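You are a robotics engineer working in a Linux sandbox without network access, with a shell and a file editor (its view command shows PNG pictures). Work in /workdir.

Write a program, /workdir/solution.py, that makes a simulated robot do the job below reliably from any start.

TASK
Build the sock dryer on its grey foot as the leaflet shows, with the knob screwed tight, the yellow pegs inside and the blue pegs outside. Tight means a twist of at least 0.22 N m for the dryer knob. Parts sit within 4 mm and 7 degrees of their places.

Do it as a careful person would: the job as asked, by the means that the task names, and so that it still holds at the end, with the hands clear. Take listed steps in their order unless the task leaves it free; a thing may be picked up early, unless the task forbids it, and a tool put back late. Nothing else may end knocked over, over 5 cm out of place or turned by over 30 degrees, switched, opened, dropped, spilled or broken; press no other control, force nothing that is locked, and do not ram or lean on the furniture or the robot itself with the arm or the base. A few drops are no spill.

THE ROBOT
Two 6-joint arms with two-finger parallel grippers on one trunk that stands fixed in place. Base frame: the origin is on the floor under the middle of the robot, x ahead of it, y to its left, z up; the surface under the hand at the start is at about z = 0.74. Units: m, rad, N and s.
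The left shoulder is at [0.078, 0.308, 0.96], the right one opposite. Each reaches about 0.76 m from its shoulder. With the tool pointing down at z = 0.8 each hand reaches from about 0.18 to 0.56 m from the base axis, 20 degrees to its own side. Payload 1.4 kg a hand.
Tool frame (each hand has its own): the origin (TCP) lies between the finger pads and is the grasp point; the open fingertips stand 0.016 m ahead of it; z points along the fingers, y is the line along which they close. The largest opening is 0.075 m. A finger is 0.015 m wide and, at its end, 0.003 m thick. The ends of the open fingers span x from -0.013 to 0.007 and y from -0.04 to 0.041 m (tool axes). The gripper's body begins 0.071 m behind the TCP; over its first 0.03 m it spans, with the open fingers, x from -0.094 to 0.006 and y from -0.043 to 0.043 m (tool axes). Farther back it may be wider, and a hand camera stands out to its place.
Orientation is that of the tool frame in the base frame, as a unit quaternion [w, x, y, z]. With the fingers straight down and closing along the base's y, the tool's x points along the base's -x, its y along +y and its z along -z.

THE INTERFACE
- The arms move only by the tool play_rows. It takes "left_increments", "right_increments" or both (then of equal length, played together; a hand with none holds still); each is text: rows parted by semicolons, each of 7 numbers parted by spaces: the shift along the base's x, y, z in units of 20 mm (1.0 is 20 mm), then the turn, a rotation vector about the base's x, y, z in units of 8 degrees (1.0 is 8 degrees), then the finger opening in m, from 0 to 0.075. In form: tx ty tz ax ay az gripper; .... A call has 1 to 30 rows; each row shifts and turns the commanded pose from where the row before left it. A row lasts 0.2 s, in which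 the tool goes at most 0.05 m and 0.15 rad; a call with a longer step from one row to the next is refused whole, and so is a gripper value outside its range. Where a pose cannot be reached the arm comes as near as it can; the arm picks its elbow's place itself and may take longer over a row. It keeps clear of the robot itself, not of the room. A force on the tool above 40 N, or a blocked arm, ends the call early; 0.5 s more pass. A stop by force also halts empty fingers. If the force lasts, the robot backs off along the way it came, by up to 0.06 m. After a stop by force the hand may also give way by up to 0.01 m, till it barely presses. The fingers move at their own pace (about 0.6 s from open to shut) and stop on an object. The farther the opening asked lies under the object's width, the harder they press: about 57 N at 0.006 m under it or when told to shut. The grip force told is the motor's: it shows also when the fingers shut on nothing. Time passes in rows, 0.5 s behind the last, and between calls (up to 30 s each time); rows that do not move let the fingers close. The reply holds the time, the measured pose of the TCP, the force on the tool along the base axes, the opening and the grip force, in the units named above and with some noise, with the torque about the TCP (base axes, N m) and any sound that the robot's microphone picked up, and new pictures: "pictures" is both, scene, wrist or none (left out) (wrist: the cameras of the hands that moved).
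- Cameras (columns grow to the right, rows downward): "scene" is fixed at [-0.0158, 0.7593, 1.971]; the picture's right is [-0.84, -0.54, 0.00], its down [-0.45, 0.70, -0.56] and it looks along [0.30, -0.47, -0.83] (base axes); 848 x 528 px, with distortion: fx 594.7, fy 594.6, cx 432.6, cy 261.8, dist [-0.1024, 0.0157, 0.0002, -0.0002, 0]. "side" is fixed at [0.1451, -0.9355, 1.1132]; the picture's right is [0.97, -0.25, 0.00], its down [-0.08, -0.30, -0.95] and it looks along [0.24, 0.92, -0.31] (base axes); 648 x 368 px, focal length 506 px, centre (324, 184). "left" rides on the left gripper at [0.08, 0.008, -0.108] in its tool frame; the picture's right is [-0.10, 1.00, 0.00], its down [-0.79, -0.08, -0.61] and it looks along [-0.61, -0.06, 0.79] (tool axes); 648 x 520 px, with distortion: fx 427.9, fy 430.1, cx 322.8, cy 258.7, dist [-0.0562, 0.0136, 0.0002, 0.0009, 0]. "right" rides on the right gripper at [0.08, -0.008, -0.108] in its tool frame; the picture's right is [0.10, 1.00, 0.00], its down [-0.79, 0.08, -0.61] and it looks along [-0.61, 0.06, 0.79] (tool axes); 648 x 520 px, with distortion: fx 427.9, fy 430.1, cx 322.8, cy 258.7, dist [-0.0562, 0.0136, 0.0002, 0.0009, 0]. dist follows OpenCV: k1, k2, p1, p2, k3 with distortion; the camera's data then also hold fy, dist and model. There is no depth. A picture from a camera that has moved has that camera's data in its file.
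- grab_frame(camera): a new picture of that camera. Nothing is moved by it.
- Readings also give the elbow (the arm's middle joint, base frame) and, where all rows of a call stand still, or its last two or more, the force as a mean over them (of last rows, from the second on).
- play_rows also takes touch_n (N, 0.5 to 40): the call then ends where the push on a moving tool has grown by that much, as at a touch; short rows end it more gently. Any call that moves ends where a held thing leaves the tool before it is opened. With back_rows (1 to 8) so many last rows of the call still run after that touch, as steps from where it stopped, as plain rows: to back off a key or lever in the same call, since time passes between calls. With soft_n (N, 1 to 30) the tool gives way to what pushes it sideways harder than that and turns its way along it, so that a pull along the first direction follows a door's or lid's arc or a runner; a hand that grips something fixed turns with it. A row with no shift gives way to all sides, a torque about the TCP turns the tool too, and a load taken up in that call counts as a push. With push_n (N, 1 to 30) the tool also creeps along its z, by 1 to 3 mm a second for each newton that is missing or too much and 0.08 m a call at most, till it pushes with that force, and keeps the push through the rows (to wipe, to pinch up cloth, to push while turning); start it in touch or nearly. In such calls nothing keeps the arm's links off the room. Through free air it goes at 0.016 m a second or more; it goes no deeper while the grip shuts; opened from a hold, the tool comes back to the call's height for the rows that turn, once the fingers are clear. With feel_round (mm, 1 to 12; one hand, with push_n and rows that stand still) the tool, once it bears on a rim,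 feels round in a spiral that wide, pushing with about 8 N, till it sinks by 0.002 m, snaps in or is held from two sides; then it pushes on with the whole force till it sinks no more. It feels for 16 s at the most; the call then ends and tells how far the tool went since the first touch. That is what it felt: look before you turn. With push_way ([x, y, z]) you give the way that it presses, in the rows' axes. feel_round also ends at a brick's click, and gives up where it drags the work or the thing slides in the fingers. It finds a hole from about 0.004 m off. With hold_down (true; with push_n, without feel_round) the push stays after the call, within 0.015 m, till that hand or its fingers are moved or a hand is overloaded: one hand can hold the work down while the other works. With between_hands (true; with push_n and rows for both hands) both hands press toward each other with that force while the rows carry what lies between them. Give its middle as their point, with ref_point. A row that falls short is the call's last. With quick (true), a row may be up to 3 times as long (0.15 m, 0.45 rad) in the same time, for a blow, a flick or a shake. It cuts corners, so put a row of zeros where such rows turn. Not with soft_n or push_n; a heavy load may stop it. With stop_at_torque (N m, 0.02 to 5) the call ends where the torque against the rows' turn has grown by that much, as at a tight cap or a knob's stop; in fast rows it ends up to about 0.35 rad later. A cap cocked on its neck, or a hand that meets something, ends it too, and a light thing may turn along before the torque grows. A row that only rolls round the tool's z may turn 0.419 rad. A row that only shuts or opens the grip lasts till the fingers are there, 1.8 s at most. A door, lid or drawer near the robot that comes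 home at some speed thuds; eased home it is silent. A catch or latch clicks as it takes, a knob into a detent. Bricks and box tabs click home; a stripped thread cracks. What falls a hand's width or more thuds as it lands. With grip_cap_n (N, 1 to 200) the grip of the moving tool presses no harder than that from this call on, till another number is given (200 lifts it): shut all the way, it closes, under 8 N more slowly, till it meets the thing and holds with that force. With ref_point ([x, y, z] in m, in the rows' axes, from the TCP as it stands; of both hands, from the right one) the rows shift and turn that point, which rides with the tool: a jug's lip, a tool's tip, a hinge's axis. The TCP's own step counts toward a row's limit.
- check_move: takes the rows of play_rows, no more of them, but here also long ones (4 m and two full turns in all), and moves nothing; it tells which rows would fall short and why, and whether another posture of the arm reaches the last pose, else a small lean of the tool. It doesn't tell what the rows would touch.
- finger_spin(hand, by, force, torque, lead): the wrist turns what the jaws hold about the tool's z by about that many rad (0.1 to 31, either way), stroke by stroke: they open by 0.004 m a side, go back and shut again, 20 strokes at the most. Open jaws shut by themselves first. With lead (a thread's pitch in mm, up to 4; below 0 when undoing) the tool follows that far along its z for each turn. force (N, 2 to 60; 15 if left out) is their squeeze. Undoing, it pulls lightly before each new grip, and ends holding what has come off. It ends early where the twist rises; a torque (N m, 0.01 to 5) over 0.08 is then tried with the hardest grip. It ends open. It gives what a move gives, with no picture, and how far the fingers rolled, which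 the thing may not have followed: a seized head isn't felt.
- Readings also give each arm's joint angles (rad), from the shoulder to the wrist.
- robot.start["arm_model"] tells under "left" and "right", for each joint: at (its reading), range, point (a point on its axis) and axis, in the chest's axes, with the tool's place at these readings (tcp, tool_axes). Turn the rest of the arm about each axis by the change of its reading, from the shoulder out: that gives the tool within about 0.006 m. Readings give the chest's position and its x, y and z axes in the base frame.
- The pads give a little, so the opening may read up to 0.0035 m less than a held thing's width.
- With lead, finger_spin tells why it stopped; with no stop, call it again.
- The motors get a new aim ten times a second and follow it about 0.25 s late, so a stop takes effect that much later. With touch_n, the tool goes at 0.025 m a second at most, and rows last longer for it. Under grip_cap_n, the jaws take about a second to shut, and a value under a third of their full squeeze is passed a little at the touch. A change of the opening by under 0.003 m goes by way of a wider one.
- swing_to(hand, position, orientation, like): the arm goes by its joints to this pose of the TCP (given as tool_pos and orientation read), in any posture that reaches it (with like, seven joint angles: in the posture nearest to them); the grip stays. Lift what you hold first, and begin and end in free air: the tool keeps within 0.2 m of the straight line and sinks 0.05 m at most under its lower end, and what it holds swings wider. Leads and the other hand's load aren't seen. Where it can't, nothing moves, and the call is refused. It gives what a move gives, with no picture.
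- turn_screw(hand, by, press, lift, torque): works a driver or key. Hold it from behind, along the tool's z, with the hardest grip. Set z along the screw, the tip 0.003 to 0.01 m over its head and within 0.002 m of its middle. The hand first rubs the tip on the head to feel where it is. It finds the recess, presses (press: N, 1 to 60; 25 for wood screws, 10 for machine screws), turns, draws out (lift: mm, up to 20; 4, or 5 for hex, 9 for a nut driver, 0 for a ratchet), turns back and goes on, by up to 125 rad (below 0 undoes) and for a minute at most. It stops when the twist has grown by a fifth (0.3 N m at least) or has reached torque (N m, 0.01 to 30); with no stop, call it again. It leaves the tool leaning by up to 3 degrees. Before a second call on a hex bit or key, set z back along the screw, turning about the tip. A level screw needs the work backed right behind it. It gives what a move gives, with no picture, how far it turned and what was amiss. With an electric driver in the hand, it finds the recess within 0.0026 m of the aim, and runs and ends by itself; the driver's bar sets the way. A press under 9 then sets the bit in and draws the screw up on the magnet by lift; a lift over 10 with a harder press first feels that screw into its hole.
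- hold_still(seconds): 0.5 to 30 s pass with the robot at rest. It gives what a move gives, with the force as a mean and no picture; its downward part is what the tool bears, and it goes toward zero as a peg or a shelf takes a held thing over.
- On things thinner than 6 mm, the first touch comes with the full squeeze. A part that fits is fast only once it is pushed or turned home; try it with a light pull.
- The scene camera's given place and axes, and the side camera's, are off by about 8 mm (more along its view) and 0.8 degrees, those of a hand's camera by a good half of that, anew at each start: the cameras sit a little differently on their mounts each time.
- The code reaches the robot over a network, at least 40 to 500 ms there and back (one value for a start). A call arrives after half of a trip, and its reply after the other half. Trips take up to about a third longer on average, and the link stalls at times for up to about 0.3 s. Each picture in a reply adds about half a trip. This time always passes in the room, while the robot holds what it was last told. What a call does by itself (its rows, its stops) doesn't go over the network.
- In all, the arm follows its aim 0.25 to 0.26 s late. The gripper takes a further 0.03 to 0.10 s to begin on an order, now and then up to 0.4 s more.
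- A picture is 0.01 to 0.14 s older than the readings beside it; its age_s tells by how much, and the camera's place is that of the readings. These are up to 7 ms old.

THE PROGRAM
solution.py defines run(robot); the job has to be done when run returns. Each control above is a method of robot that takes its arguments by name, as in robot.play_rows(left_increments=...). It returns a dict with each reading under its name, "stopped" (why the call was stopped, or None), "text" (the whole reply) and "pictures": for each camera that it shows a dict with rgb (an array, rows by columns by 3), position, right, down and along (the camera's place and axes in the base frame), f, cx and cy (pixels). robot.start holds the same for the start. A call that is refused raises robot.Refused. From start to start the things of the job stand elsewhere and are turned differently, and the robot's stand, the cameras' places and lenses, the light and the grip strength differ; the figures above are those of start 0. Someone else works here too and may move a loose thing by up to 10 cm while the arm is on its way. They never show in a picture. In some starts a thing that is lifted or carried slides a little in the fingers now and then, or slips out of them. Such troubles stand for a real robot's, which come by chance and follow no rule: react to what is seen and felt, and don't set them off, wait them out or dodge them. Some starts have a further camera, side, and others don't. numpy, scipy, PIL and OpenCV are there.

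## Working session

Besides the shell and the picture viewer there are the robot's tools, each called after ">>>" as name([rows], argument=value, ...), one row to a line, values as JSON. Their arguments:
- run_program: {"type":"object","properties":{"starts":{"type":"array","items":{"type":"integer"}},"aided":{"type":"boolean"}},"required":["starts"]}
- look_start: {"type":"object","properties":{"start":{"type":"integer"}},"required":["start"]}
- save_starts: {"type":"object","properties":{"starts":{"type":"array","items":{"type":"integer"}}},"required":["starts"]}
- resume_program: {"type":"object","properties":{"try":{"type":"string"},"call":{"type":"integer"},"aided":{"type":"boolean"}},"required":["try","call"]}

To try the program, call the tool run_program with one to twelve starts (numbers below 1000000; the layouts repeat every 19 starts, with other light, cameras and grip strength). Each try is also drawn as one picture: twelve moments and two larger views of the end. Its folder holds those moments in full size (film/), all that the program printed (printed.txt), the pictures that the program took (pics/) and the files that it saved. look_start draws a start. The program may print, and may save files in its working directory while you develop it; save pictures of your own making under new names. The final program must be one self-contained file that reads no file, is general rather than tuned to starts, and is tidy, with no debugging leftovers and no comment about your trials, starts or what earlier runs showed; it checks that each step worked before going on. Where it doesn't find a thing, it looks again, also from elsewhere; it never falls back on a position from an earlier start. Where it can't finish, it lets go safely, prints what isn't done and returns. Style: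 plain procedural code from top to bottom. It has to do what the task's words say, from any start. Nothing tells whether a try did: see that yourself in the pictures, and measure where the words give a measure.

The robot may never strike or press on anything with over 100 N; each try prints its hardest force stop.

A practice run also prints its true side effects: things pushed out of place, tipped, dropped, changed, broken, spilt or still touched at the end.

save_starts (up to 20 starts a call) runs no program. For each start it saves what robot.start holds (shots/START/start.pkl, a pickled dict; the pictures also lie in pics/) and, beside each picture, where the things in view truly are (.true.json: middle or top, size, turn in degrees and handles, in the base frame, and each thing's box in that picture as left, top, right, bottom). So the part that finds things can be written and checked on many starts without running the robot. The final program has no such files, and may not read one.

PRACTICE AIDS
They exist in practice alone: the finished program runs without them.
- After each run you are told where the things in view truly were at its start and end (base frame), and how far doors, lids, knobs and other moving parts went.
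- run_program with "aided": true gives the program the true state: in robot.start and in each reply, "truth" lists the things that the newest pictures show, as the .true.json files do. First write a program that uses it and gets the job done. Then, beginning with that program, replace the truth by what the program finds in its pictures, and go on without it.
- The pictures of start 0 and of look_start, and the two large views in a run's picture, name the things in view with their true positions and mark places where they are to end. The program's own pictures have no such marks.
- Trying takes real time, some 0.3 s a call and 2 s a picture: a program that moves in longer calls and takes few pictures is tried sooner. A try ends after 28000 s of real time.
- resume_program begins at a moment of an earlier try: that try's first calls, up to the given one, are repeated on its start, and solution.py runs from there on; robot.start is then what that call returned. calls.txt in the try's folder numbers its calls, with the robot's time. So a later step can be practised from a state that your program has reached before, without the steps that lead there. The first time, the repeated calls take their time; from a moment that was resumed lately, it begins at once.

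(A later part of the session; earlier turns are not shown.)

```bash
cd /workdir; mkdir -p v; cat > tools_list.py <<'E'
import json,glob,pickle,sys
for s in range(19):
    d=json.load(open(f'shots/{s}/pics/000_scene.true.json'))
    st=pickle.load(open(f'shots/{s}/start.pkl','rb'))
    print('==',s,list(st['pictures']),st['left_tool_pos'],st['right_tool_pos'],st['pictures']['scene']['position'],st['chest position'])
    for t in d['things']:
        if 'peg' in t['name']:
            print('   ',t['name'][0],t['centre'][:2],t['yaw'],end=';') if False else None
        else:
            print('   ',t['name'],t['centre'],t['size'],t['yaw'],t['tilt'],t['foot_top_z'])
    print('    pegs',[(t['name'][0],*t['centre'],t['yaw']) for t in d['things'] if 'peg' in t['name']])
E
python3 tools_list.py
```

```text
== 0 ['scene', 'right', 'left', 'side'] [0.2921, 0.4157, 0.9605] [0.2249, -0.5016, 1.0138] [-0.0158  0.7593  1.971 ] [-0.0, -0.0001, 0.96]
    dryer foot [0.355, -0.033, 0.766] [0.14, 0.14, 0.052] 170.0 0 [0.74, 0.792]
    drip dish [0.382, 0.398, 0.753] [0.237, 0.237, 0.026] -97.0 0 [0.74, 0.766]
    square post [0.536, 0.207, 0.855] [0.016, 0.016, 0.214] -96.0 0 [0.748, 0.962]
    dryer hub [0.607, 0.376, 0.751] [0.056, 0.056, 0.022] 139.0 0 [0.74, 0.762]
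    dryer arm [0.357, -0.398, 0.746] [0.109, 0.018, 0.03] -96.0 11 [0.72, 0.771]
    dryer arm [0.491, 0.091, 0.749] [0.109, 0.018, 0.03] 71.0 90 [0.74, 0.758]
    dryer arm [0.307, -0.246, 0.759] [0.109, 0.018, 0.03] -89.0 0 [0.744, 0.774]
    dryer arm [0.373, 0.107, 0.749] [0.109, 0.018, 0.03] 69.0 90 [0.74, 0.758]
    pegs [('y', 0.514, -0.186, 0.788, -102.0), ('b', 0.561, -0.196, 0.788, -102.0), ('y', 0.504, -0.231, 0.788, -102.0), ('b', 0.551, -0.241, 0.788, -102.0), ('y', 0.542, -0.286, 0.788, -102.0), ('b', 0.495, -0.276, 0.788, -102.0), ('y', 0.532, -0.331, 0.788, -102.0), ('b', 0.485, -0.321, 0.788, -102.0)]
== 1 ['scene', 'right', 'left', 'side'] [0.3183, 0.0961, 0.9631] [0.2524, -0.4773, 1.0137] [ 0.6109 -0.7021  1.5422] [0.0001, -0.0, 0.9599]
    dryer foot [0.344, 0.102, 0.766] [0.14, 0.14, 0.052] 12.0 0 [0.74, 0.792]
    drip dish [0.319, 0.38, 0.753] [0.237, 0.237, 0.026] -85.0 0 [0.74, 0.766]
    square post [0.538, 0.398, 0.855] [0.016, 0.016, 0.214] -109.0 0 [0.748, 0.962]
    dryer hub [0.536, 0.276, 0.751] [0.056, 0.056, 0.022] -140.0 0 [0.74, 0.762]
    dryer arm [0.232, -0.213, 0.759] [0.109, 0.018, 0.03] -106.0 0 [0.744, 0.774]
    dryer arm [0.404, -0.102, 0.749] [0.109, 0.018, 0.03] -133.0 90 [0.74, 0.758]
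    dryer arm [0.324, -0.241, 0.759] [0.109, 0.018, 0.03] -106.0 0 [0.744, 0.774]
    dryer arm [0.368, -0.048, 0.749] [0.109, 0.018, 0.03] 30.0 90 [0.74, 0.758]
    pegs [('y', 0.505, -0.101, 0.788, -103.0), ('b', 0.551, -0.112, 0.788, -103.0), ('y', 0.494, -0.146, 0.788, -103.0), ('b', 0.541, -0.157, 0.788, -103.0), ('y', 0.53, -0.202, 0.788, -103.0), ('b', 0.483, -0.191, 0.788, -103.0), ('y', 0.519, -0.247, 0.788, -103.0), ('b', 0.473, -0.235, 0.788, -103.0)]
== 2 ['scene', 'right', 'left', 'side'] [0.2595, 0.085, 0.9995] [0.3697, -0.2316, 0.9617] [0.1899 0.7377 1.5071] [-0.0002, -0.0001, 0.96]
    dryer foot [0.455, 0.058, 0.766] [0.14, 0.14, 0.052] 142.0 0 [0.74, 0.792]
    drip dish [0.318, 0.337, 0.753] [0.237, 0.237, 0.026] -94.0 0 [0.74, 0.766]
    square post [0.539, 0.274, 0.855] [0.016, 0.016, 0.214] -75.0 0 [0.748, 0.962]
    dryer hub [0.501, 0.397, 0.751] [0.056, 0.056, 0.022] 36.0 0 [0.74, 0.762]
    dryer arm [0.22, -0.305, 0.759] [0.109, 0.018, 0.03] -86.0 0 [0.744, 0.774]
    dryer arm [0.268, -0.301, 0.759] [0.109, 0.018, 0.03] -86.0 0 [0.744, 0.774]
    dryer arm [0.257, -0.049, 0.749] [0.109, 0.018, 0.03] -162.0 90 [0.74, 0.758]
    dryer arm [0.285, -0.141, 0.749] [0.109, 0.018, 0.03] 167.0 90 [0.74, 0.758]
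    pegs [('y', 0.487, -0.135, 0.788, -102.0), ('b', 0.534, -0.145, 0.788, -102.0), ('y', 0.477, -0.18, 0.788, -102.0), ('b', 0.524, -0.19, 0.788, -102.0), ('y', 0.515, -0.235, 0.788, -102.0), ('b', 0.468, -0.225, 0.788, -102.0), ('y', 0.506, -0.28, 0.788, -102.0), ('b', 0.459, -0.27, 0.788, -102.0)]
== 3 ['scene', 'right', 'left', 'side'] [0.316, 0.1149, 0.9618] [0.326, -0.2217, 0.9622] [0.4718 0.8341 1.5958] [-0.0, 0.0, 0.96]
    dryer foot [0.319, 0.019, 0.766] [0.14, 0.14, 0.052] 94.0 0 [0.74, 0.792]
    drip dish [0.269, 0.45, 0.753] [0.237, 0.237, 0.026] -95.0 0 [0.74, 0.766]
    square post [0.475, 0.347, 0.855] [0.016, 0.016, 0.214] -111.0 0 [0.748, 0.962]
    dryer hub [0.654, 0.347, 0.751] [0.056, 0.056, 0.022] 57.0 0 [0.74, 0.762]
    dryer arm [0.2, -0.202, 0.759] [0.109, 0.018, 0.03] -74.0 0 [0.744, 0.774]
    dryer arm [0.246, -0.188, 0.759] [0.109, 0.018, 0.03] -74.0 0 [0.744, 0.774]
    dryer arm [0.386, 0.171, 0.749] [0.109, 0.018, 0.03] 32.0 90 [0.74, 0.758]
    dryer arm [0.424, -0.346, 0.749] [0.109, 0.018, 0.03] 169.0 90 [0.74, 0.758]
    pegs [('y', 0.429, -0.114, 0.788, -95.0), ('b', 0.477, -0.118, 0.788, -95.0), ('y', 0.424, -0.16, 0.788, -95.0), ('b', 0.472, -0.164, 0.788, -95.0), ('y', 0.468, -0.21, 0.788, -95.0), ('b', 0.42, -0.205, 0.788, -95.0), ('y', 0.464, -0.256, 0.788, -95.0), ('b', 0.416, -0.251, 0.788, -95.0)]
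== 4 ['scene', 'right', 'left', 'side'] [0.3019, 0.1387, 0.9621] [0.3304, -0.2124, 0.9621] [0.5165 0.8489 2.0036] [0.0002, -0.0001, 0.96]
    dryer foot [0.4, 0.062, 0.766] [0.14, 0.14, 0.052] -10.0 0 [0.74, 0.792]
    drip dish [0.265, 0.402, 0.753] [0.237, 0.237, 0.026] -94.0 0 [0.74, 0.766]
    square post [0.516, 0.271, 0.855] [0.016, 0.016, 0.214] -62.0 0 [0.748, 0.962]
    dryer hub [0.592, 0.373, 0.751] [0.056, 0.056, 0.022] -64.0 0 [0.74, 0.762]
    dryer arm [0.256, -0.421, 0.749] [0.109, 0.018, 0.03] -4.0 90 [0.74, 0.758]
    dryer arm [0.227, -0.078, 0.749] [0.109, 0.018, 0.03] 80.0 90 [0.74, 0.758]
    dryer arm [0.292, -0.256, 0.759] [0.109, 0.018, 0.03] -88.0 0 [0.744, 0.774]
    dryer arm [0.304, -0.118, 0.749] [0.109, 0.018, 0.03] 71.0 90 [0.74, 0.758]
    pegs [('y', 0.413, -0.113, 0.788, -75.0), ('b', 0.46, -0.101, 0.788, -75.0), ('y', 0.425, -0.158, 0.788, -75.0), ('b', 0.472, -0.145, 0.788, -75.0), ('y', 0.484, -0.189, 0.788, -75.0), ('b', 0.437, -0.202, 0.788, -75.0), ('y', 0.496, -0.234, 0.788, -75.0), ('b', 0.449, -0.246, 0.788, -75.0)]
== 5 ['scene', 'right', 'left', 'side'] [0.3529, 0.1754, 0.9605] [0.2797, -0.4349, 0.959] [-0.059  -0.3399  1.7313] [-0.0, -0.0001, 0.9601]
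    dryer foot [0.344, 0.152, 0.766] [0.14, 0.14, 0.052] -94.0 0 [0.74, 0.792]
    drip dish [0.331, 0.475, 0.753] [0.237, 0.237, 0.026] -88.0 0 [0.74, 0.766]
    square post [0.534, 0.363, 0.855] [0.016, 0.016, 0.214] -94.0 0 [0.748, 0.962]
    dryer hub [0.531, 0.488, 0.751] [0.056, 0.056, 0.022] -86.0 0 [0.74, 0.762]
    dryer arm [0.204, 0.209, 0.749] [0.109, 0.018, 0.03] 15.0 90 [0.74, 0.758]
    dryer arm [0.23, -0.041, 0.749] [0.109, 0.018, 0.03] 16.0 90 [0.74, 0.758]
    dryer arm [0.26, -0.171, 0.759] [0.109, 0.018, 0.03] -104.0 0 [0.744, 0.774]
    dryer arm [0.307, -0.183, 0.759] [0.109, 0.018, 0.03] -104.0 0 [0.744, 0.774]
    pegs [('y', 0.434, -0.032, 0.788, -102.0), ('b', 0.481, -0.042, 0.788, -102.0), ('y', 0.425, -0.077, 0.788, -102.0), ('b', 0.472, -0.087, 0.788, -102.0), ('y', 0.462, -0.132, 0.788, -102.0), ('b', 0.415, -0.123, 0.788, -102.0), ('y', 0.453, -0.177, 0.788, -102.0), ('b', 0.406, -0.168, 0.788, -102.0)]
== 6 ['scene', 'right', 'left', 'side'] [0.2727, 0.0287, 0.9633] [0.2987, -0.2571, 0.9619] [ 0.7443 -0.8516  1.4276] [0.0, -0.0001, 0.9599]
    dryer foot [0.449, -0.027, 0.766] [0.14, 0.14, 0.052] 22.0 0 [0.74, 0.792]
    drip dish [0.324, 0.256, 0.753] [0.237, 0.237, 0.026] -98.0 0 [0.74, 0.766]
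    square post [0.544, 0.136, 0.855] [0.016, 0.016, 0.214] -109.0 0 [0.748, 0.962]
    dryer hub [0.636, 0.315, 0.751] [0.056, 0.056, 0.022] -88.0 0 [0.74, 0.762]
    dryer arm [0.221, -0.367, 0.759] [0.109, 0.018, 0.03] -84.0 0 [0.744, 0.774]
    dryer arm [0.236, -0.154, 0.749] [0.109, 0.018, 0.03] 60.0 90 [0.74, 0.758]
    dryer arm [0.298, -0.492, 0.749] [0.109, 0.018, 0.03] 34.0 90 [0.74, 0.758]
    dryer arm [0.406, -0.227, 0.746] [0.109, 0.018, 0.03] 89.0 11 [0.72, 0.771]
    pegs [('y', 0.51, -0.214, 0.788, -103.0), ('b', 0.557, -0.225, 0.788, -103.0), ('y', 0.499, -0.259, 0.788, -103.0), ('b', 0.546, -0.27, 0.788, -103.0), ('y', 0.536, -0.315, 0.788, -103.0), ('b', 0.489, -0.304, 0.788, -103.0), ('y', 0.525, -0.36, 0.788, -103.0), ('b', 0.478, -0.349, 0.788, -103.0)]
== 7 ['scene', 'right', 'left', 'side'] [0.3663, 0.2084, 0.9632] [0.2715, -0.4545, 0.9604] [ 0.555  -0.8138  1.9439] [0.0001, -0.0001, 0.96]
    dryer foot [0.321, 0.173, 0.766] [0.14, 0.14, 0.052] 94.0 0 [0.74, 0.792]
    drip dish [0.35, 0.502, 0.753] [0.237, 0.237, 0.026] -94.0 0 [0.74, 0.766]
    square post [0.552, 0.388, 0.855] [0.016, 0.016, 0.214] -76.0 0 [0.748, 0.962]
    dryer hub [0.589, 0.485, 0.751] [0.056, 0.056, 0.022] 103.0 0 [0.74, 0.762]
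    dryer arm [0.223, -0.163, 0.759] [0.109, 0.018, 0.03] -99.0 0 [0.744, 0.774]
    dryer arm [0.516, 0.085, 0.749] [0.109, 0.018, 0.03] 171.0 90 [0.74, 0.758]
    dryer arm [0.485, -0.007, 0.749] [0.109, 0.018, 0.03] 9.0 90 [0.74, 0.758]
    dryer arm [0.667, -0.195, 0.746] [0.109, 0.018, 0.03] -76.0 11 [0.72, 0.771]
    pegs [('y', 0.467, -0.1, 0.788, -95.0), ('b', 0.515, -0.104, 0.788, -95.0), ('y', 0.463, -0.146, 0.788, -95.0), ('b', 0.51, -0.15, 0.788, -95.0), ('y', 0.506, -0.196, 0.788, -95.0), ('b', 0.459, -0.192, 0.788, -95.0), ('y', 0.502, -0.242, 0.788, -95.0), ('b', 0.454, -0.237, 0.788, -95.0)]
== 8 ['scene', 'right', 'left', 'side'] [0.2694, 0.0566, 0.9623] [0.3107, -0.2424, 1.0147] [0.7331 0.5029 1.5869] [0.0, 0.0, 0.9601]
    dryer foot [0.482, 0.017, 0.766] [0.14, 0.14, 0.052] -179.0 0 [0.74, 0.792]
    drip dish [0.318, 0.243, 0.753] [0.237, 0.237, 0.026] -87.0 0 [0.74, 0.766]
    square post [0.508, 0.193, 0.855] [0.016, 0.016, 0.214] -96.0 0 [0.748, 0.962]
    dryer hub [0.499, 0.308, 0.751] [0.056, 0.056, 0.022] -114.0 0 [0.74, 0.762]
    dryer arm [0.245, 0.013, 0.749] [0.109, 0.018, 0.03] -109.0 90 [0.74, 0.758]
    dryer arm [0.267, -0.32, 0.759] [0.109, 0.018, 0.03] -99.0 0 [0.744, 0.774]
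    dryer arm [0.315, -0.328, 0.759] [0.109, 0.018, 0.03] -99.0 0 [0.744, 0.774]
    dryer arm [0.338, -0.008, 0.749] [0.109, 0.018, 0.03] -61.0 90 [0.74, 0.758]
    pegs [('y', 0.451, -0.2, 0.788, -77.0), ('b', 0.498, -0.19, 0.788, -77.0), ('y', 0.461, -0.245, 0.788, -77.0), ('b', 0.508, -0.235, 0.788, -77.0), ('y', 0.518, -0.279, 0.788, -77.0), ('b', 0.471, -0.29, 0.788, -77.0), ('y', 0.528, -0.324, 0.788, -77.0), ('b', 0.481, -0.335, 0.788, -77.0)]
== 9 ['scene', 'right', 'left', 'side'] [0.3003, 0.3985, 0.9611] [0.3411, -0.2612, 0.9619] [-0.1277 -0.8971  2.2795] [-0.0001, -0.0001, 0.9601]
    dryer foot [0.276, 0.086, 0.766] [0.14, 0.14, 0.052] 171.0 0 [0.74, 0.792]
    drip dish [0.264, 0.32, 0.753] [0.237, 0.237, 0.026] -93.0 0 [0.74, 0.766]
    square post [0.481, 0.202, 0.855] [0.016, 0.016, 0.214] -103.0 0 [0.748, 0.962]
    dryer hub [0.456, 0.297, 0.751] [0.056, 0.056, 0.022] -116.0 0 [0.74, 0.762]
    dryer arm [0.502, -0.099, 0.749] [0.109, 0.018, 0.03] 75.0 90 [0.74, 0.758]
    dryer arm [0.202, -0.388, 0.749] [0.109, 0.018, 0.03] -35.0 90 [0.74, 0.758]
    dryer arm [0.257, -0.254, 0.759] [0.109, 0.018, 0.03] -96.0 0 [0.744, 0.774]
    dryer arm [0.36, -0.127, 0.749] [0.109, 0.018, 0.03] -176.0 90 [0.74, 0.758]
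    pegs [('y', 0.394, -0.254, 0.788, -85.0), ('b', 0.442, -0.25, 0.788, -85.0), ('y', 0.398, -0.3, 0.788, -85.0), ('b', 0.446, -0.296, 0.788, -85.0), ('y', 0.449, -0.342, 0.788, -85.0), ('b', 0.402, -0.346, 0.788, -85.0), ('y', 0.453, -0.388, 0.788, -85.0), ('b', 0.405, -0.392, 0.788, -85.0)]
== 10 ['scene', 'right', 'left', 'side'] [0.2735, 0.0243, 0.9632] [0.3263, -0.2657, 0.9619] [0.6844 1.0668 1.6116] [0.0, -0.0001, 0.9601]
    dryer foot [0.335, -0.021, 0.766] [0.14, 0.14, 0.052] 6.0 0 [0.74, 0.792]
    drip dish [0.26, 0.358, 0.753] [0.237, 0.237, 0.026] -91.0 0 [0.74, 0.766]
    square post [0.463, 0.349, 0.855] [0.016, 0.016, 0.214] -79.0 0 [0.748, 0.962]
    dryer hub [0.408, 0.154, 0.751] [0.056, 0.056, 0.022] 66.0 0 [0.74, 0.762]
    dryer arm [0.298, -0.417, 0.749] [0.109, 0.018, 0.03] -68.0 90 [0.74, 0.758]
    dryer arm [0.216, -0.181, 0.759] [0.109, 0.018, 0.03] -80.0 0 [0.744, 0.774]
    dryer arm [0.264, -0.173, 0.759] [0.109, 0.018, 0.03] -80.0 0 [0.744, 0.774]
    dryer arm [0.342, -0.303, 0.749] [0.109, 0.018, 0.03] 111.0 90 [0.74, 0.758]
    pegs [('y', 0.431, -0.16, 0.788, -90.0), ('b', 0.479, -0.16, 0.788, -90.0), ('y', 0.431, -0.206, 0.788, -90.0), ('b', 0.479, -0.206, 0.788, -90.0), ('y', 0.479, -0.252, 0.788, -90.0), ('b', 0.431, -0.252, 0.788, -90.0), ('y', 0.479, -0.298, 0.788, -90.0), ('b', 0.431, -0.298, 0.788, -90.0)]
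== 11 ['scene', 'right', 'left', 'side'] [0.2679, -0.0264, 0.964] [0.1766, -0.536, 0.9841] [ 0.4475 -0.711   1.6125] [-0.0001, -0.0002, 0.96]
    dryer foot [0.43, 0.008, 0.766] [0.14, 0.14, 0.052] 93.0 0 [0.74, 0.792]
    drip dish [0.266, 0.265, 0.753] [0.237, 0.237, 0.026] -88.0 0 [0.74, 0.766]
    square post [0.487, 0.196, 0.855] [0.016, 0.016, 0.214] -102.0 0 [0.748, 0.962]
    dryer hub [0.244, 0.085, 0.751] [0.056, 0.056, 0.022] 32.0 0 [0.74, 0.762]
    dryer arm [0.181, -0.346, 0.759] [0.109, 0.018, 0.03] -90.0 0 [0.744, 0.774]
    dryer arm [0.339, -0.475, 0.746] [0.109, 0.018, 0.03] -134.0 11 [0.72, 0.771]
    dryer arm [0.255, -0.221, 0.749] [0.109, 0.018, 0.03] 35.0 90 [0.74, 0.758]
    dryer arm [0.392, -0.165, 0.749] [0.109, 0.018, 0.03] -99.0 90 [0.74, 0.758]
    pegs [('y', 0.455, -0.303, 0.788, -96.0), ('b', 0.503, -0.309, 0.788, -96.0), ('y', 0.45, -0.349, 0.788, -96.0), ('b', 0.498, -0.354, 0.788, -96.0), ('y', 0.493, -0.4, 0.788, -96.0), ('b', 0.445, -0.395, 0.788, -96.0), ('y', 0.488, -0.446, 0.788, -96.0), ('b', 0.44, -0.441, 0.788, -96.0)]
== 12 ['scene', 'right', 'left', 'side'] [0.2655, 0.0599, 0.9632] [0.239, -0.493, 0.9606] [ 0.4749 -0.8653  1.9313] [-0.0, 0.0001, 0.96]
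    dryer foot [0.284, 0.062, 0.766] [0.14, 0.14, 0.052] -38.0 0 [0.74, 0.792]
    drip dish [0.293, 0.362, 0.753] [0.237, 0.237, 0.026] -92.0 0 [0.74, 0.766]
    square post [0.477, 0.25, 0.855] [0.016, 0.016, 0.214] -97.0 0 [0.748, 0.962]
    dryer hub [0.46, 0.471, 0.751] [0.056, 0.056, 0.022] 93.0 0 [0.74, 0.762]
    dryer arm [0.211, -0.099, 0.749] [0.109, 0.018, 0.03] -177.0 90 [0.74, 0.758]
    dryer arm [0.427, -0.446, 0.749] [0.109, 0.018, 0.03] 101.0 90 [0.74, 0.758]
    dryer arm [0.314, -0.3, 0.759] [0.109, 0.018, 0.03] -92.0 0 [0.744, 0.774]
    dryer arm [0.461, -0.114, 0.749] [0.109, 0.018, 0.03] 7.0 90 [0.74, 0.758]
    pegs [('y', 0.437, -0.18, 0.788, -93.0), ('b', 0.485, -0.183, 0.788, -93.0), ('y', 0.434, -0.226, 0.788, -93.0), ('b', 0.482, -0.228, 0.788, -93.0), ('y', 0.48, -0.274, 0.788, -93.0), ('b', 0.432, -0.272, 0.788, -93.0), ('y', 0.477, -0.32, 0.788, -93.0), ('b', 0.429, -0.317, 0.788, -93.0)]
== 13 ['scene', 'right', 'left', 'side'] [0.2967, 0.1568, 0.9986] [0.2604, -0.4681, 0.9598] [ 0.0904 -0.4742  1.7384] [0.0001, -0.0, 0.9602]
    dryer foot [0.385, 0.147, 0.766] [0.14, 0.14, 0.052] 41.0 0 [0.74, 0.792]
    drip dish [0.389, 0.435, 0.753] [0.237, 0.237, 0.026] -97.0 0 [0.74, 0.766]
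    square post [0.58, 0.392, 0.855] [0.016, 0.016, 0.214] -83.0 0 [0.748, 0.962]
    dryer hub [0.68, 0.53, 0.751] [0.056, 0.056, 0.022] 62.0 0 [0.74, 0.762]
    dryer arm [0.285, -0.212, 0.759] [0.109, 0.018, 0.03] -101.0 0 [0.744, 0.774]
    dryer arm [0.433, -0.032, 0.749] [0.109, 0.018, 0.03] 177.0 90 [0.74, 0.758]
    dryer arm [0.379, -0.23, 0.759] [0.109, 0.018, 0.03] -101.0 0 [0.744, 0.774]
    dryer arm [0.427, -0.238, 0.759] [0.109, 0.018, 0.03] -101.0 0 [0.744, 0.774]
    pegs [('y', 0.527, -0.155, 0.788, -88.0), ('b', 0.574, -0.153, 0.788, -88.0), ('y', 0.528, -0.201, 0.788, -88.0), ('b', 0.576, -0.199, 0.788, -88.0), ('y', 0.577, -0.245, 0.788, -88.0), ('b', 0.529, -0.247, 0.788, -88.0), ('y', 0.579, -0.291, 0.788, -88.0), ('b', 0.531, -0.293, 0.788, -88.0)]
== 14 ['scene', 'right', 'left', 'side'] [0.3147, 0.1075, 0.9626] [0.3547, -0.2403, 0.9845] [ 0.6224 -0.5319  1.6875] [0.0, -0.0, 0.9601]
    dryer foot [0.336, 0.098, 0.766] [0.14, 0.14, 0.052] -158.0 0 [0.74, 0.792]
    drip dish [0.267, 0.354, 0.753] [0.237, 0.237, 0.026] -89.0 0 [0.74, 0.766]
    square post [0.462, 0.257, 0.855] [0.016, 0.016, 0.214] -102.0 0 [0.748, 0.962]
    dryer hub [0.442, 0.423, 0.751] [0.056, 0.056, 0.022] 31.0 0 [0.74, 0.762]
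    dryer arm [0.249, -0.079, 0.749] [0.109, 0.018, 0.03] 6.0 90 [0.74, 0.758]
    dryer arm [0.203, -0.266, 0.759] [0.109, 0.018, 0.03] -95.0 0 [0.744, 0.774]
    dryer arm [0.486, -0.072, 0.749] [0.109, 0.018, 0.03] 5.0 90 [0.74, 0.758]
    dryer arm [0.603, -0.347, 0.749] [0.109, 0.018, 0.03] 135.0 90 [0.74, 0.758]
    pegs [('y', 0.391, -0.178, 0.788, -90.0), ('b', 0.439, -0.178, 0.788, -90.0), ('y', 0.391, -0.224, 0.788, -90.0), ('b', 0.439, -0.224, 0.788, -90.0), ('y', 0.439, -0.27, 0.788, -90.0), ('b', 0.391, -0.27, 0.788, -90.0), ('y', 0.439, -0.316, 0.788, -90.0), ('b', 0.391, -0.316, 0.788, -90.0)]
== 15 ['scene', 'right', 'left', 'side'] [0.2746, 0.0078, 0.9635] [0.2848, -0.313, 0.9614] [ 0.6671 -0.7533  1.4959] [0.0001, 0.0002, 0.9601]
    dryer foot [0.456, -0.092, 0.766] [0.14, 0.14, 0.052] 89.0 0 [0.74, 0.792]
    drip dish [0.282, 0.287, 0.753] [0.237, 0.237, 0.026] -94.0 0 [0.74, 0.766]
    square post [0.476, 0.22, 0.855] [0.016, 0.016, 0.214] -97.0 0 [0.748, 0.962]
    dryer hub [0.275, 0.073, 0.751] [0.056, 0.056, 0.022] 13.0 0 [0.74, 0.762]
    dryer arm [0.341, -0.083, 0.749] [0.109, 0.018, 0.03] -93.0 90 [0.74, 0.758]
    dryer arm [0.188, -0.051, 0.749] [0.109, 0.018, 0.03] -65.0 90 [0.74, 0.758]
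    dryer arm [0.547, -0.423, 0.749] [0.109, 0.018, 0.03] 33.0 90 [0.74, 0.758]
    dryer arm [0.317, -0.465, 0.749] [0.109, 0.018, 0.03] -149.0 90 [0.74, 0.758]
    pegs [('y', 0.421, -0.239, 0.788, -88.0), ('b', 0.469, -0.237, 0.788, -88.0), ('y', 0.423, -0.285, 0.788, -88.0), ('b', 0.471, -0.283, 0.788, -88.0), ('y', 0.473, -0.329, 0.788, -88.0), ('b', 0.425, -0.331, 0.788, -88.0), ('y', 0.474, -0.375, 0.788, -88.0), ('b', 0.427, -0.377, 0.788, -88.0)]
== 16 ['scene', 'right', 'left', 'side'] [0.2723, 0.0104, 0.9634] [0.3144, -0.2747, 1.0287] [0.6037 0.4718 1.6599] [-0.0, -0.0, 0.9598]
    dryer foot [0.432, -0.027, 0.766] [0.14, 0.14, 0.052] -98.0 0 [0.74, 0.792]
    drip dish [0.334, 0.234, 0.753] [0.237, 0.237, 0.026] -86.0 0 [0.74, 0.766]
    square post [0.523, 0.158, 0.855] [0.016, 0.016, 0.214] -94.0 0 [0.748, 0.962]
    dryer hub [0.511, 0.314, 0.751] [0.056, 0.056, 0.022] -165.0 0 [0.74, 0.762]
    dryer arm [0.422, -0.151, 0.749] [0.109, 0.018, 0.03] -165.0 90 [0.74, 0.758]
    dryer arm [0.273, -0.014, 0.749] [0.109, 0.018, 0.03] 23.0 90 [0.74, 0.758]
    dryer arm [0.306, -0.361, 0.759] [0.109, 0.018, 0.03] -71.0 0 [0.744, 0.774]
    dryer arm [0.351, -0.346, 0.759] [0.109, 0.018, 0.03] -71.0 0 [0.744, 0.774]
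    pegs [('y', 0.467, -0.271, 0.788, -84.0), ('b', 0.515, -0.266, 0.788, -84.0), ('y', 0.472, -0.317, 0.788, -84.0), ('b', 0.52, -0.312, 0.788, -84.0), ('y', 0.525, -0.358, 0.788, -84.0), ('b', 0.477, -0.363, 0.788, -84.0), ('y', 0.53, -0.403, 0.788, -84.0), ('b', 0.482, -0.408, 0.788, -84.0)]
== 17 ['scene', 'right', 'left', 'side'] [0.2648, 0.0629, 1.01] [0.3229, -0.2259, 0.9899] [ 0.4507 -0.865   1.5307] [0.0001, 0.0002, 0.96]
    dryer foot [0.411, 0.066, 0.766] [0.14, 0.14, 0.052] -157.0 0 [0.74, 0.792]
    drip dish [0.275, 0.326, 0.753] [0.237, 0.237, 0.026] -81.0 0 [0.74, 0.766]
    square post [0.481, 0.246, 0.855] [0.016, 0.016, 0.214] -93.0 0 [0.748, 0.962]
    dryer hub [0.464, 0.382, 0.751] [0.056, 0.056, 0.022] -91.0 0 [0.74, 0.762]
    dryer arm [0.237, -0.404, 0.749] [0.109, 0.018, 0.03] -1.0 90 [0.74, 0.758]
    dryer arm [0.201, -0.145, 0.749] [0.109, 0.018, 0.03] -1.0 90 [0.74, 0.758]
    dryer arm [0.427, -0.504, 0.749] [0.109, 0.018, 0.03] 58.0 90 [0.74, 0.758]
    dryer arm [0.325, -0.296, 0.759] [0.109, 0.018, 0.03] -90.0 0 [0.744, 0.774]
    pegs [('y', 0.402, -0.166, 0.788, -93.0), ('b', 0.45, -0.168, 0.788, -93.0), ('y', 0.399, -0.212, 0.788, -93.0), ('b', 0.447, -0.214, 0.788, -93.0), ('y', 0.445, -0.26, 0.788, -93.0), ('b', 0.397, -0.257, 0.788, -93.0), ('y', 0.442, -0.306, 0.788, -93.0), ('b', 0.394, -0.303, 0.788, -93.0)]
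== 18 ['scene', 'right', 'left', 'side'] [0.2708, 0.0437, 0.9626] [0.2323, -0.4955, 0.9607] [-0.0315  1.3287  1.8714] [0.0, 0.0001, 0.9601]
    dryer foot [0.447, 0.067, 0.766] [0.14, 0.14, 0.052] -110.0 0 [0.74, 0.792]
    drip dish [0.333, 0.31, 0.753] [0.237, 0.237, 0.026] -90.0 0 [0.74, 0.766]
    square post [0.512, 0.265, 0.855] [0.016, 0.016, 0.214] -82.0 0 [0.748, 0.962]
    dryer hub [0.545, 0.386, 0.751] [0.056, 0.056, 0.022] 27.0 0 [0.74, 0.762]
    dryer arm [0.296, -0.349, 0.749] [0.109, 0.018, 0.03] -5.0 90 [0.74, 0.758]
    dryer arm [0.376, -0.131, 0.749] [0.109, 0.018, 0.03] 103.0 90 [0.74, 0.758]
    dryer arm [0.372, -0.319, 0.759] [0.109, 0.018, 0.03] -120.0 0 [0.744, 0.774]
    dryer arm [0.304, 0.079, 0.749] [0.109, 0.018, 0.03] -108.0 90 [0.74, 0.758]
    pegs [('y', 0.506, -0.214, 0.788, -85.0), ('b', 0.554, -0.21, 0.788, -85.0), ('y', 0.511, -0.26, 0.788, -85.0), ('b', 0.559, -0.256, 0.788, -85.0), ('y', 0.563, -0.301, 0.788, -85.0), ('b', 0.515, -0.306, 0.788, -85.0), ('y', 0.567, -0.347, 0.788, -85.0), ('b', 0.52, -0.352, 0.788, -85.0)]
```

```bash
cd /workdir; python3 -c "
import cv2,numpy as np
ims=[cv2.imread(f'shots/{s}/pics/000_scene.png') for s in range(19)]
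print([i.shape for i in ims])
ims=[cv2.resize(i,(848,528)) for i in ims]
for k in range(5):
    g=ims[4*k:4*k+4]
    while len(g)<4: g.append(np.zeros_like(ims[0]))
    cv2.imwrite(f'v/scenes{k}.png',np.vstack([np.hstack(g[:2]),np.hstack(g[2:])]))
"
```

```text
[(528, 848, 3), (528, 848, 3), (528, 848, 3), (528, 848, 3), (528, 848, 3), (528, 848, 3), (528, 848, 3), (528, 848, 3), (528, 848, 3), (528, 848, 3), (528, 848, 3), (528, 848, 3), (528, 848, 3), (528, 848, 3), (528, 848, 3), (528, 848, 3), (528, 848, 3), (528, 848, 3), (528, 848, 3)]
```

View /workdir/v/scenes0.png

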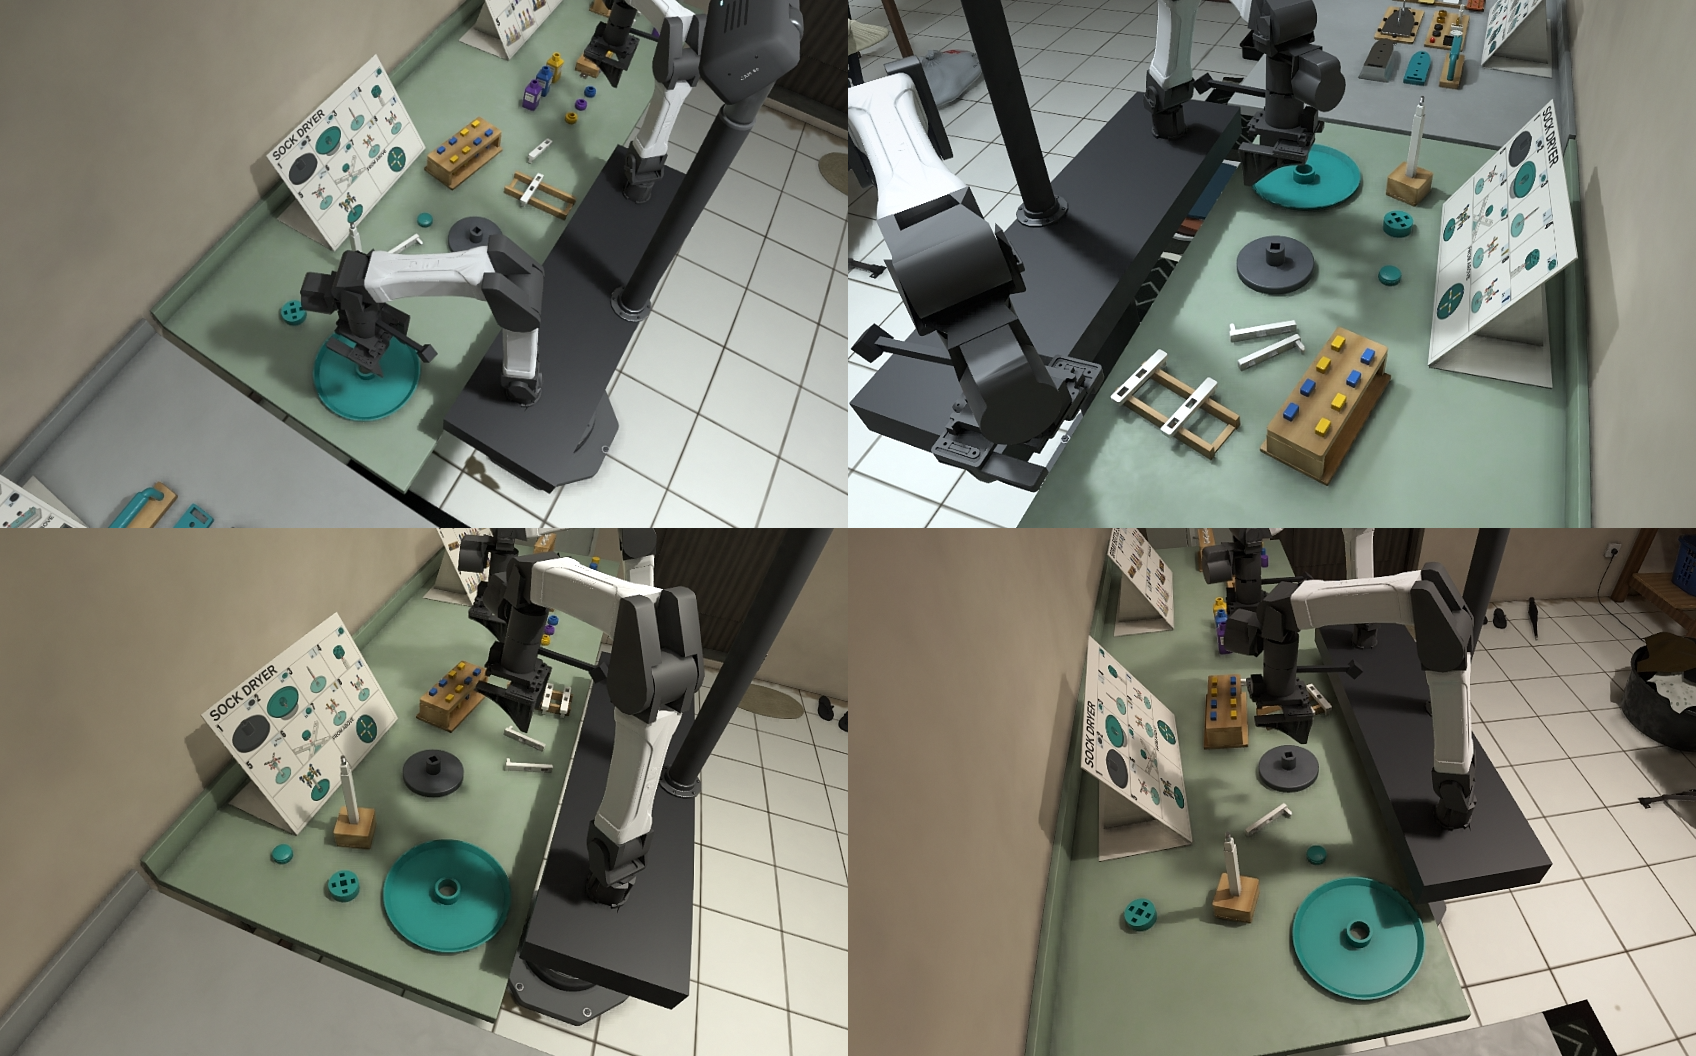

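View /workdir/v/scenes1.png

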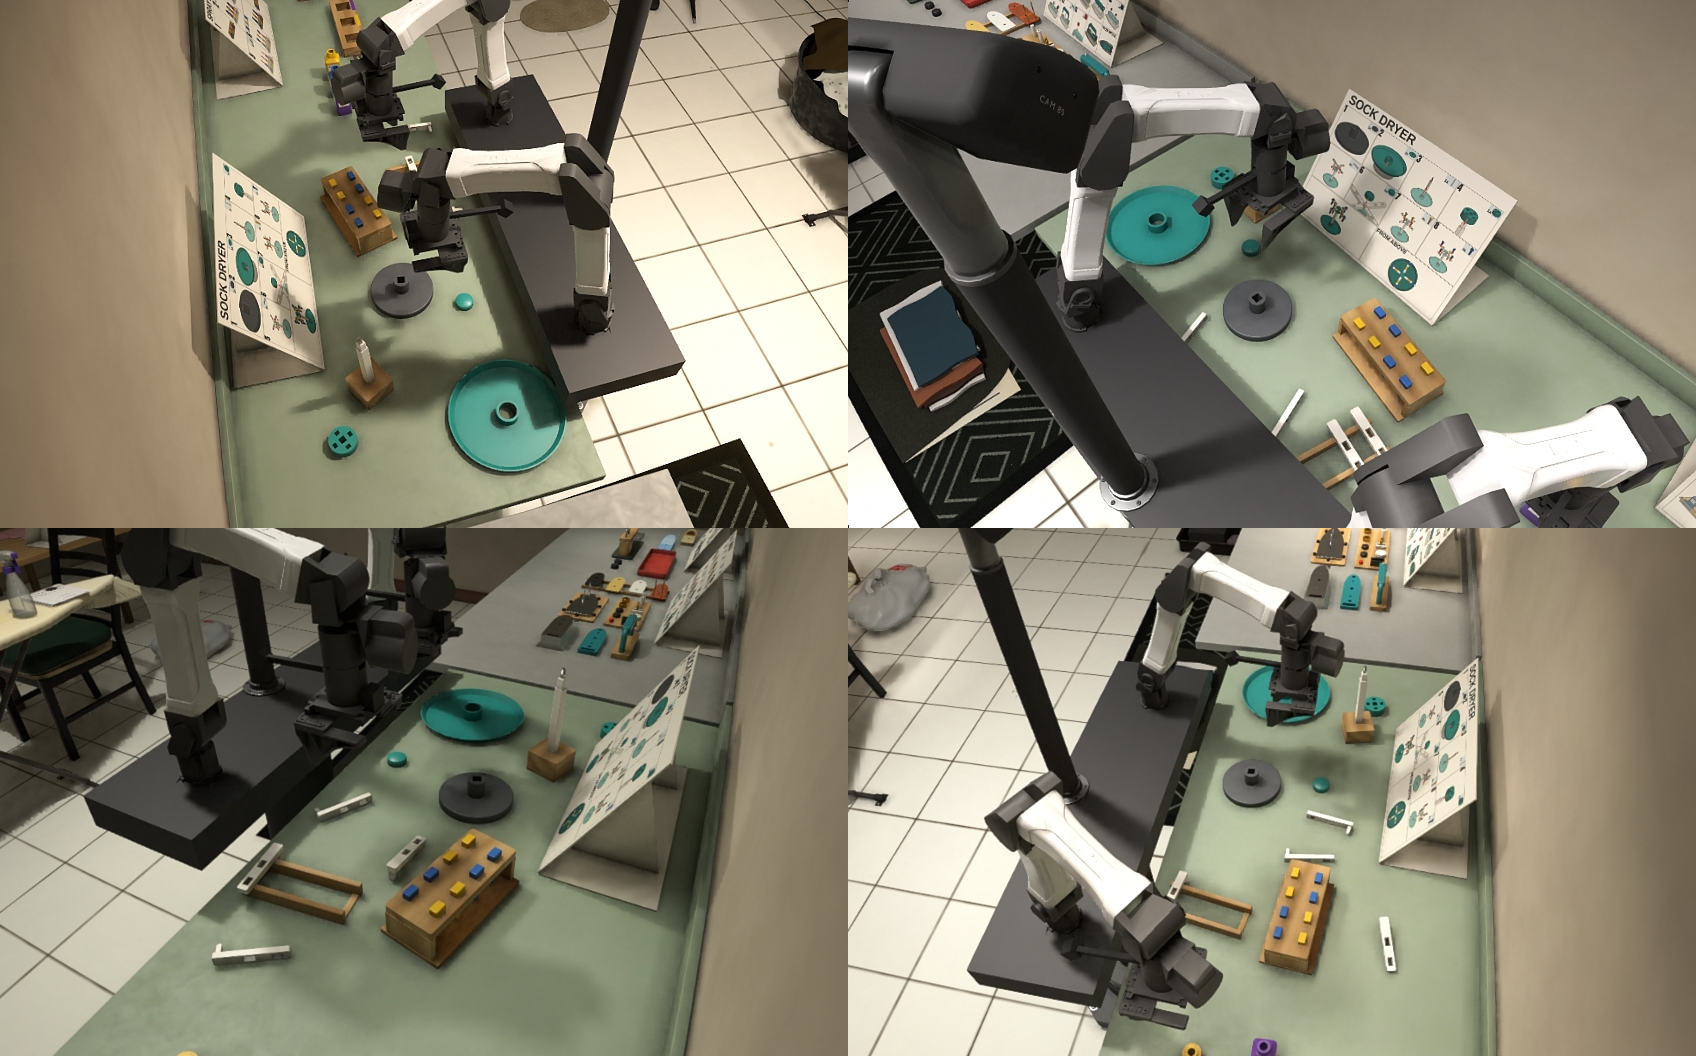

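>>> look_start(start=2)

```text
clock: 0.0
left_tool_pos: [0.2595, 0.085, 0.9995]
left_orientation: [0.003, 0.003, 1.0, -0.002]
left_ft_force: [0.0, 0.0, -0.1]
left_torque: [0.01, 0.01, 0.0]
left_gripper_width: 0.0746
left_finger_force: 0.1
left_joint angles: [0.723, 0.199, 0.0, 1.527, 1.408, 1.571, 0.719]
left_elbow: [0.1127, 0.254, 1.2175]
right_tool_pos: [0.3697, -0.2316, 0.9617]
right_orientation: [0.0, -0.002, 1.0, 0.004]
right_ft_force: [-0.5, -0.2, -0.5]
right_torque: [0.02, -0.01, -0.03]
right_gripper_width: 0.075
right_finger_force: 0.0
right_joint angles: [0.188, 0.339, 0.0, 1.499, 1.3, 1.564, 0.185]
right_elbow: [0.1662, -0.2806, 1.2078]
chest position: [-0.0002, -0.0001, 0.96]
chest axes: [[1.0, -0.0002, 0.0], [0.0002, 1.0, 0.0], [0.0, 0.0, 1.0]]
pictures: runs/002_start2/pics/000_scene.png, runs/002_start2/pics/000_right.png, runs/002_start2/pics/000_left.png, runs/002_start2/pics/000_side.png
```

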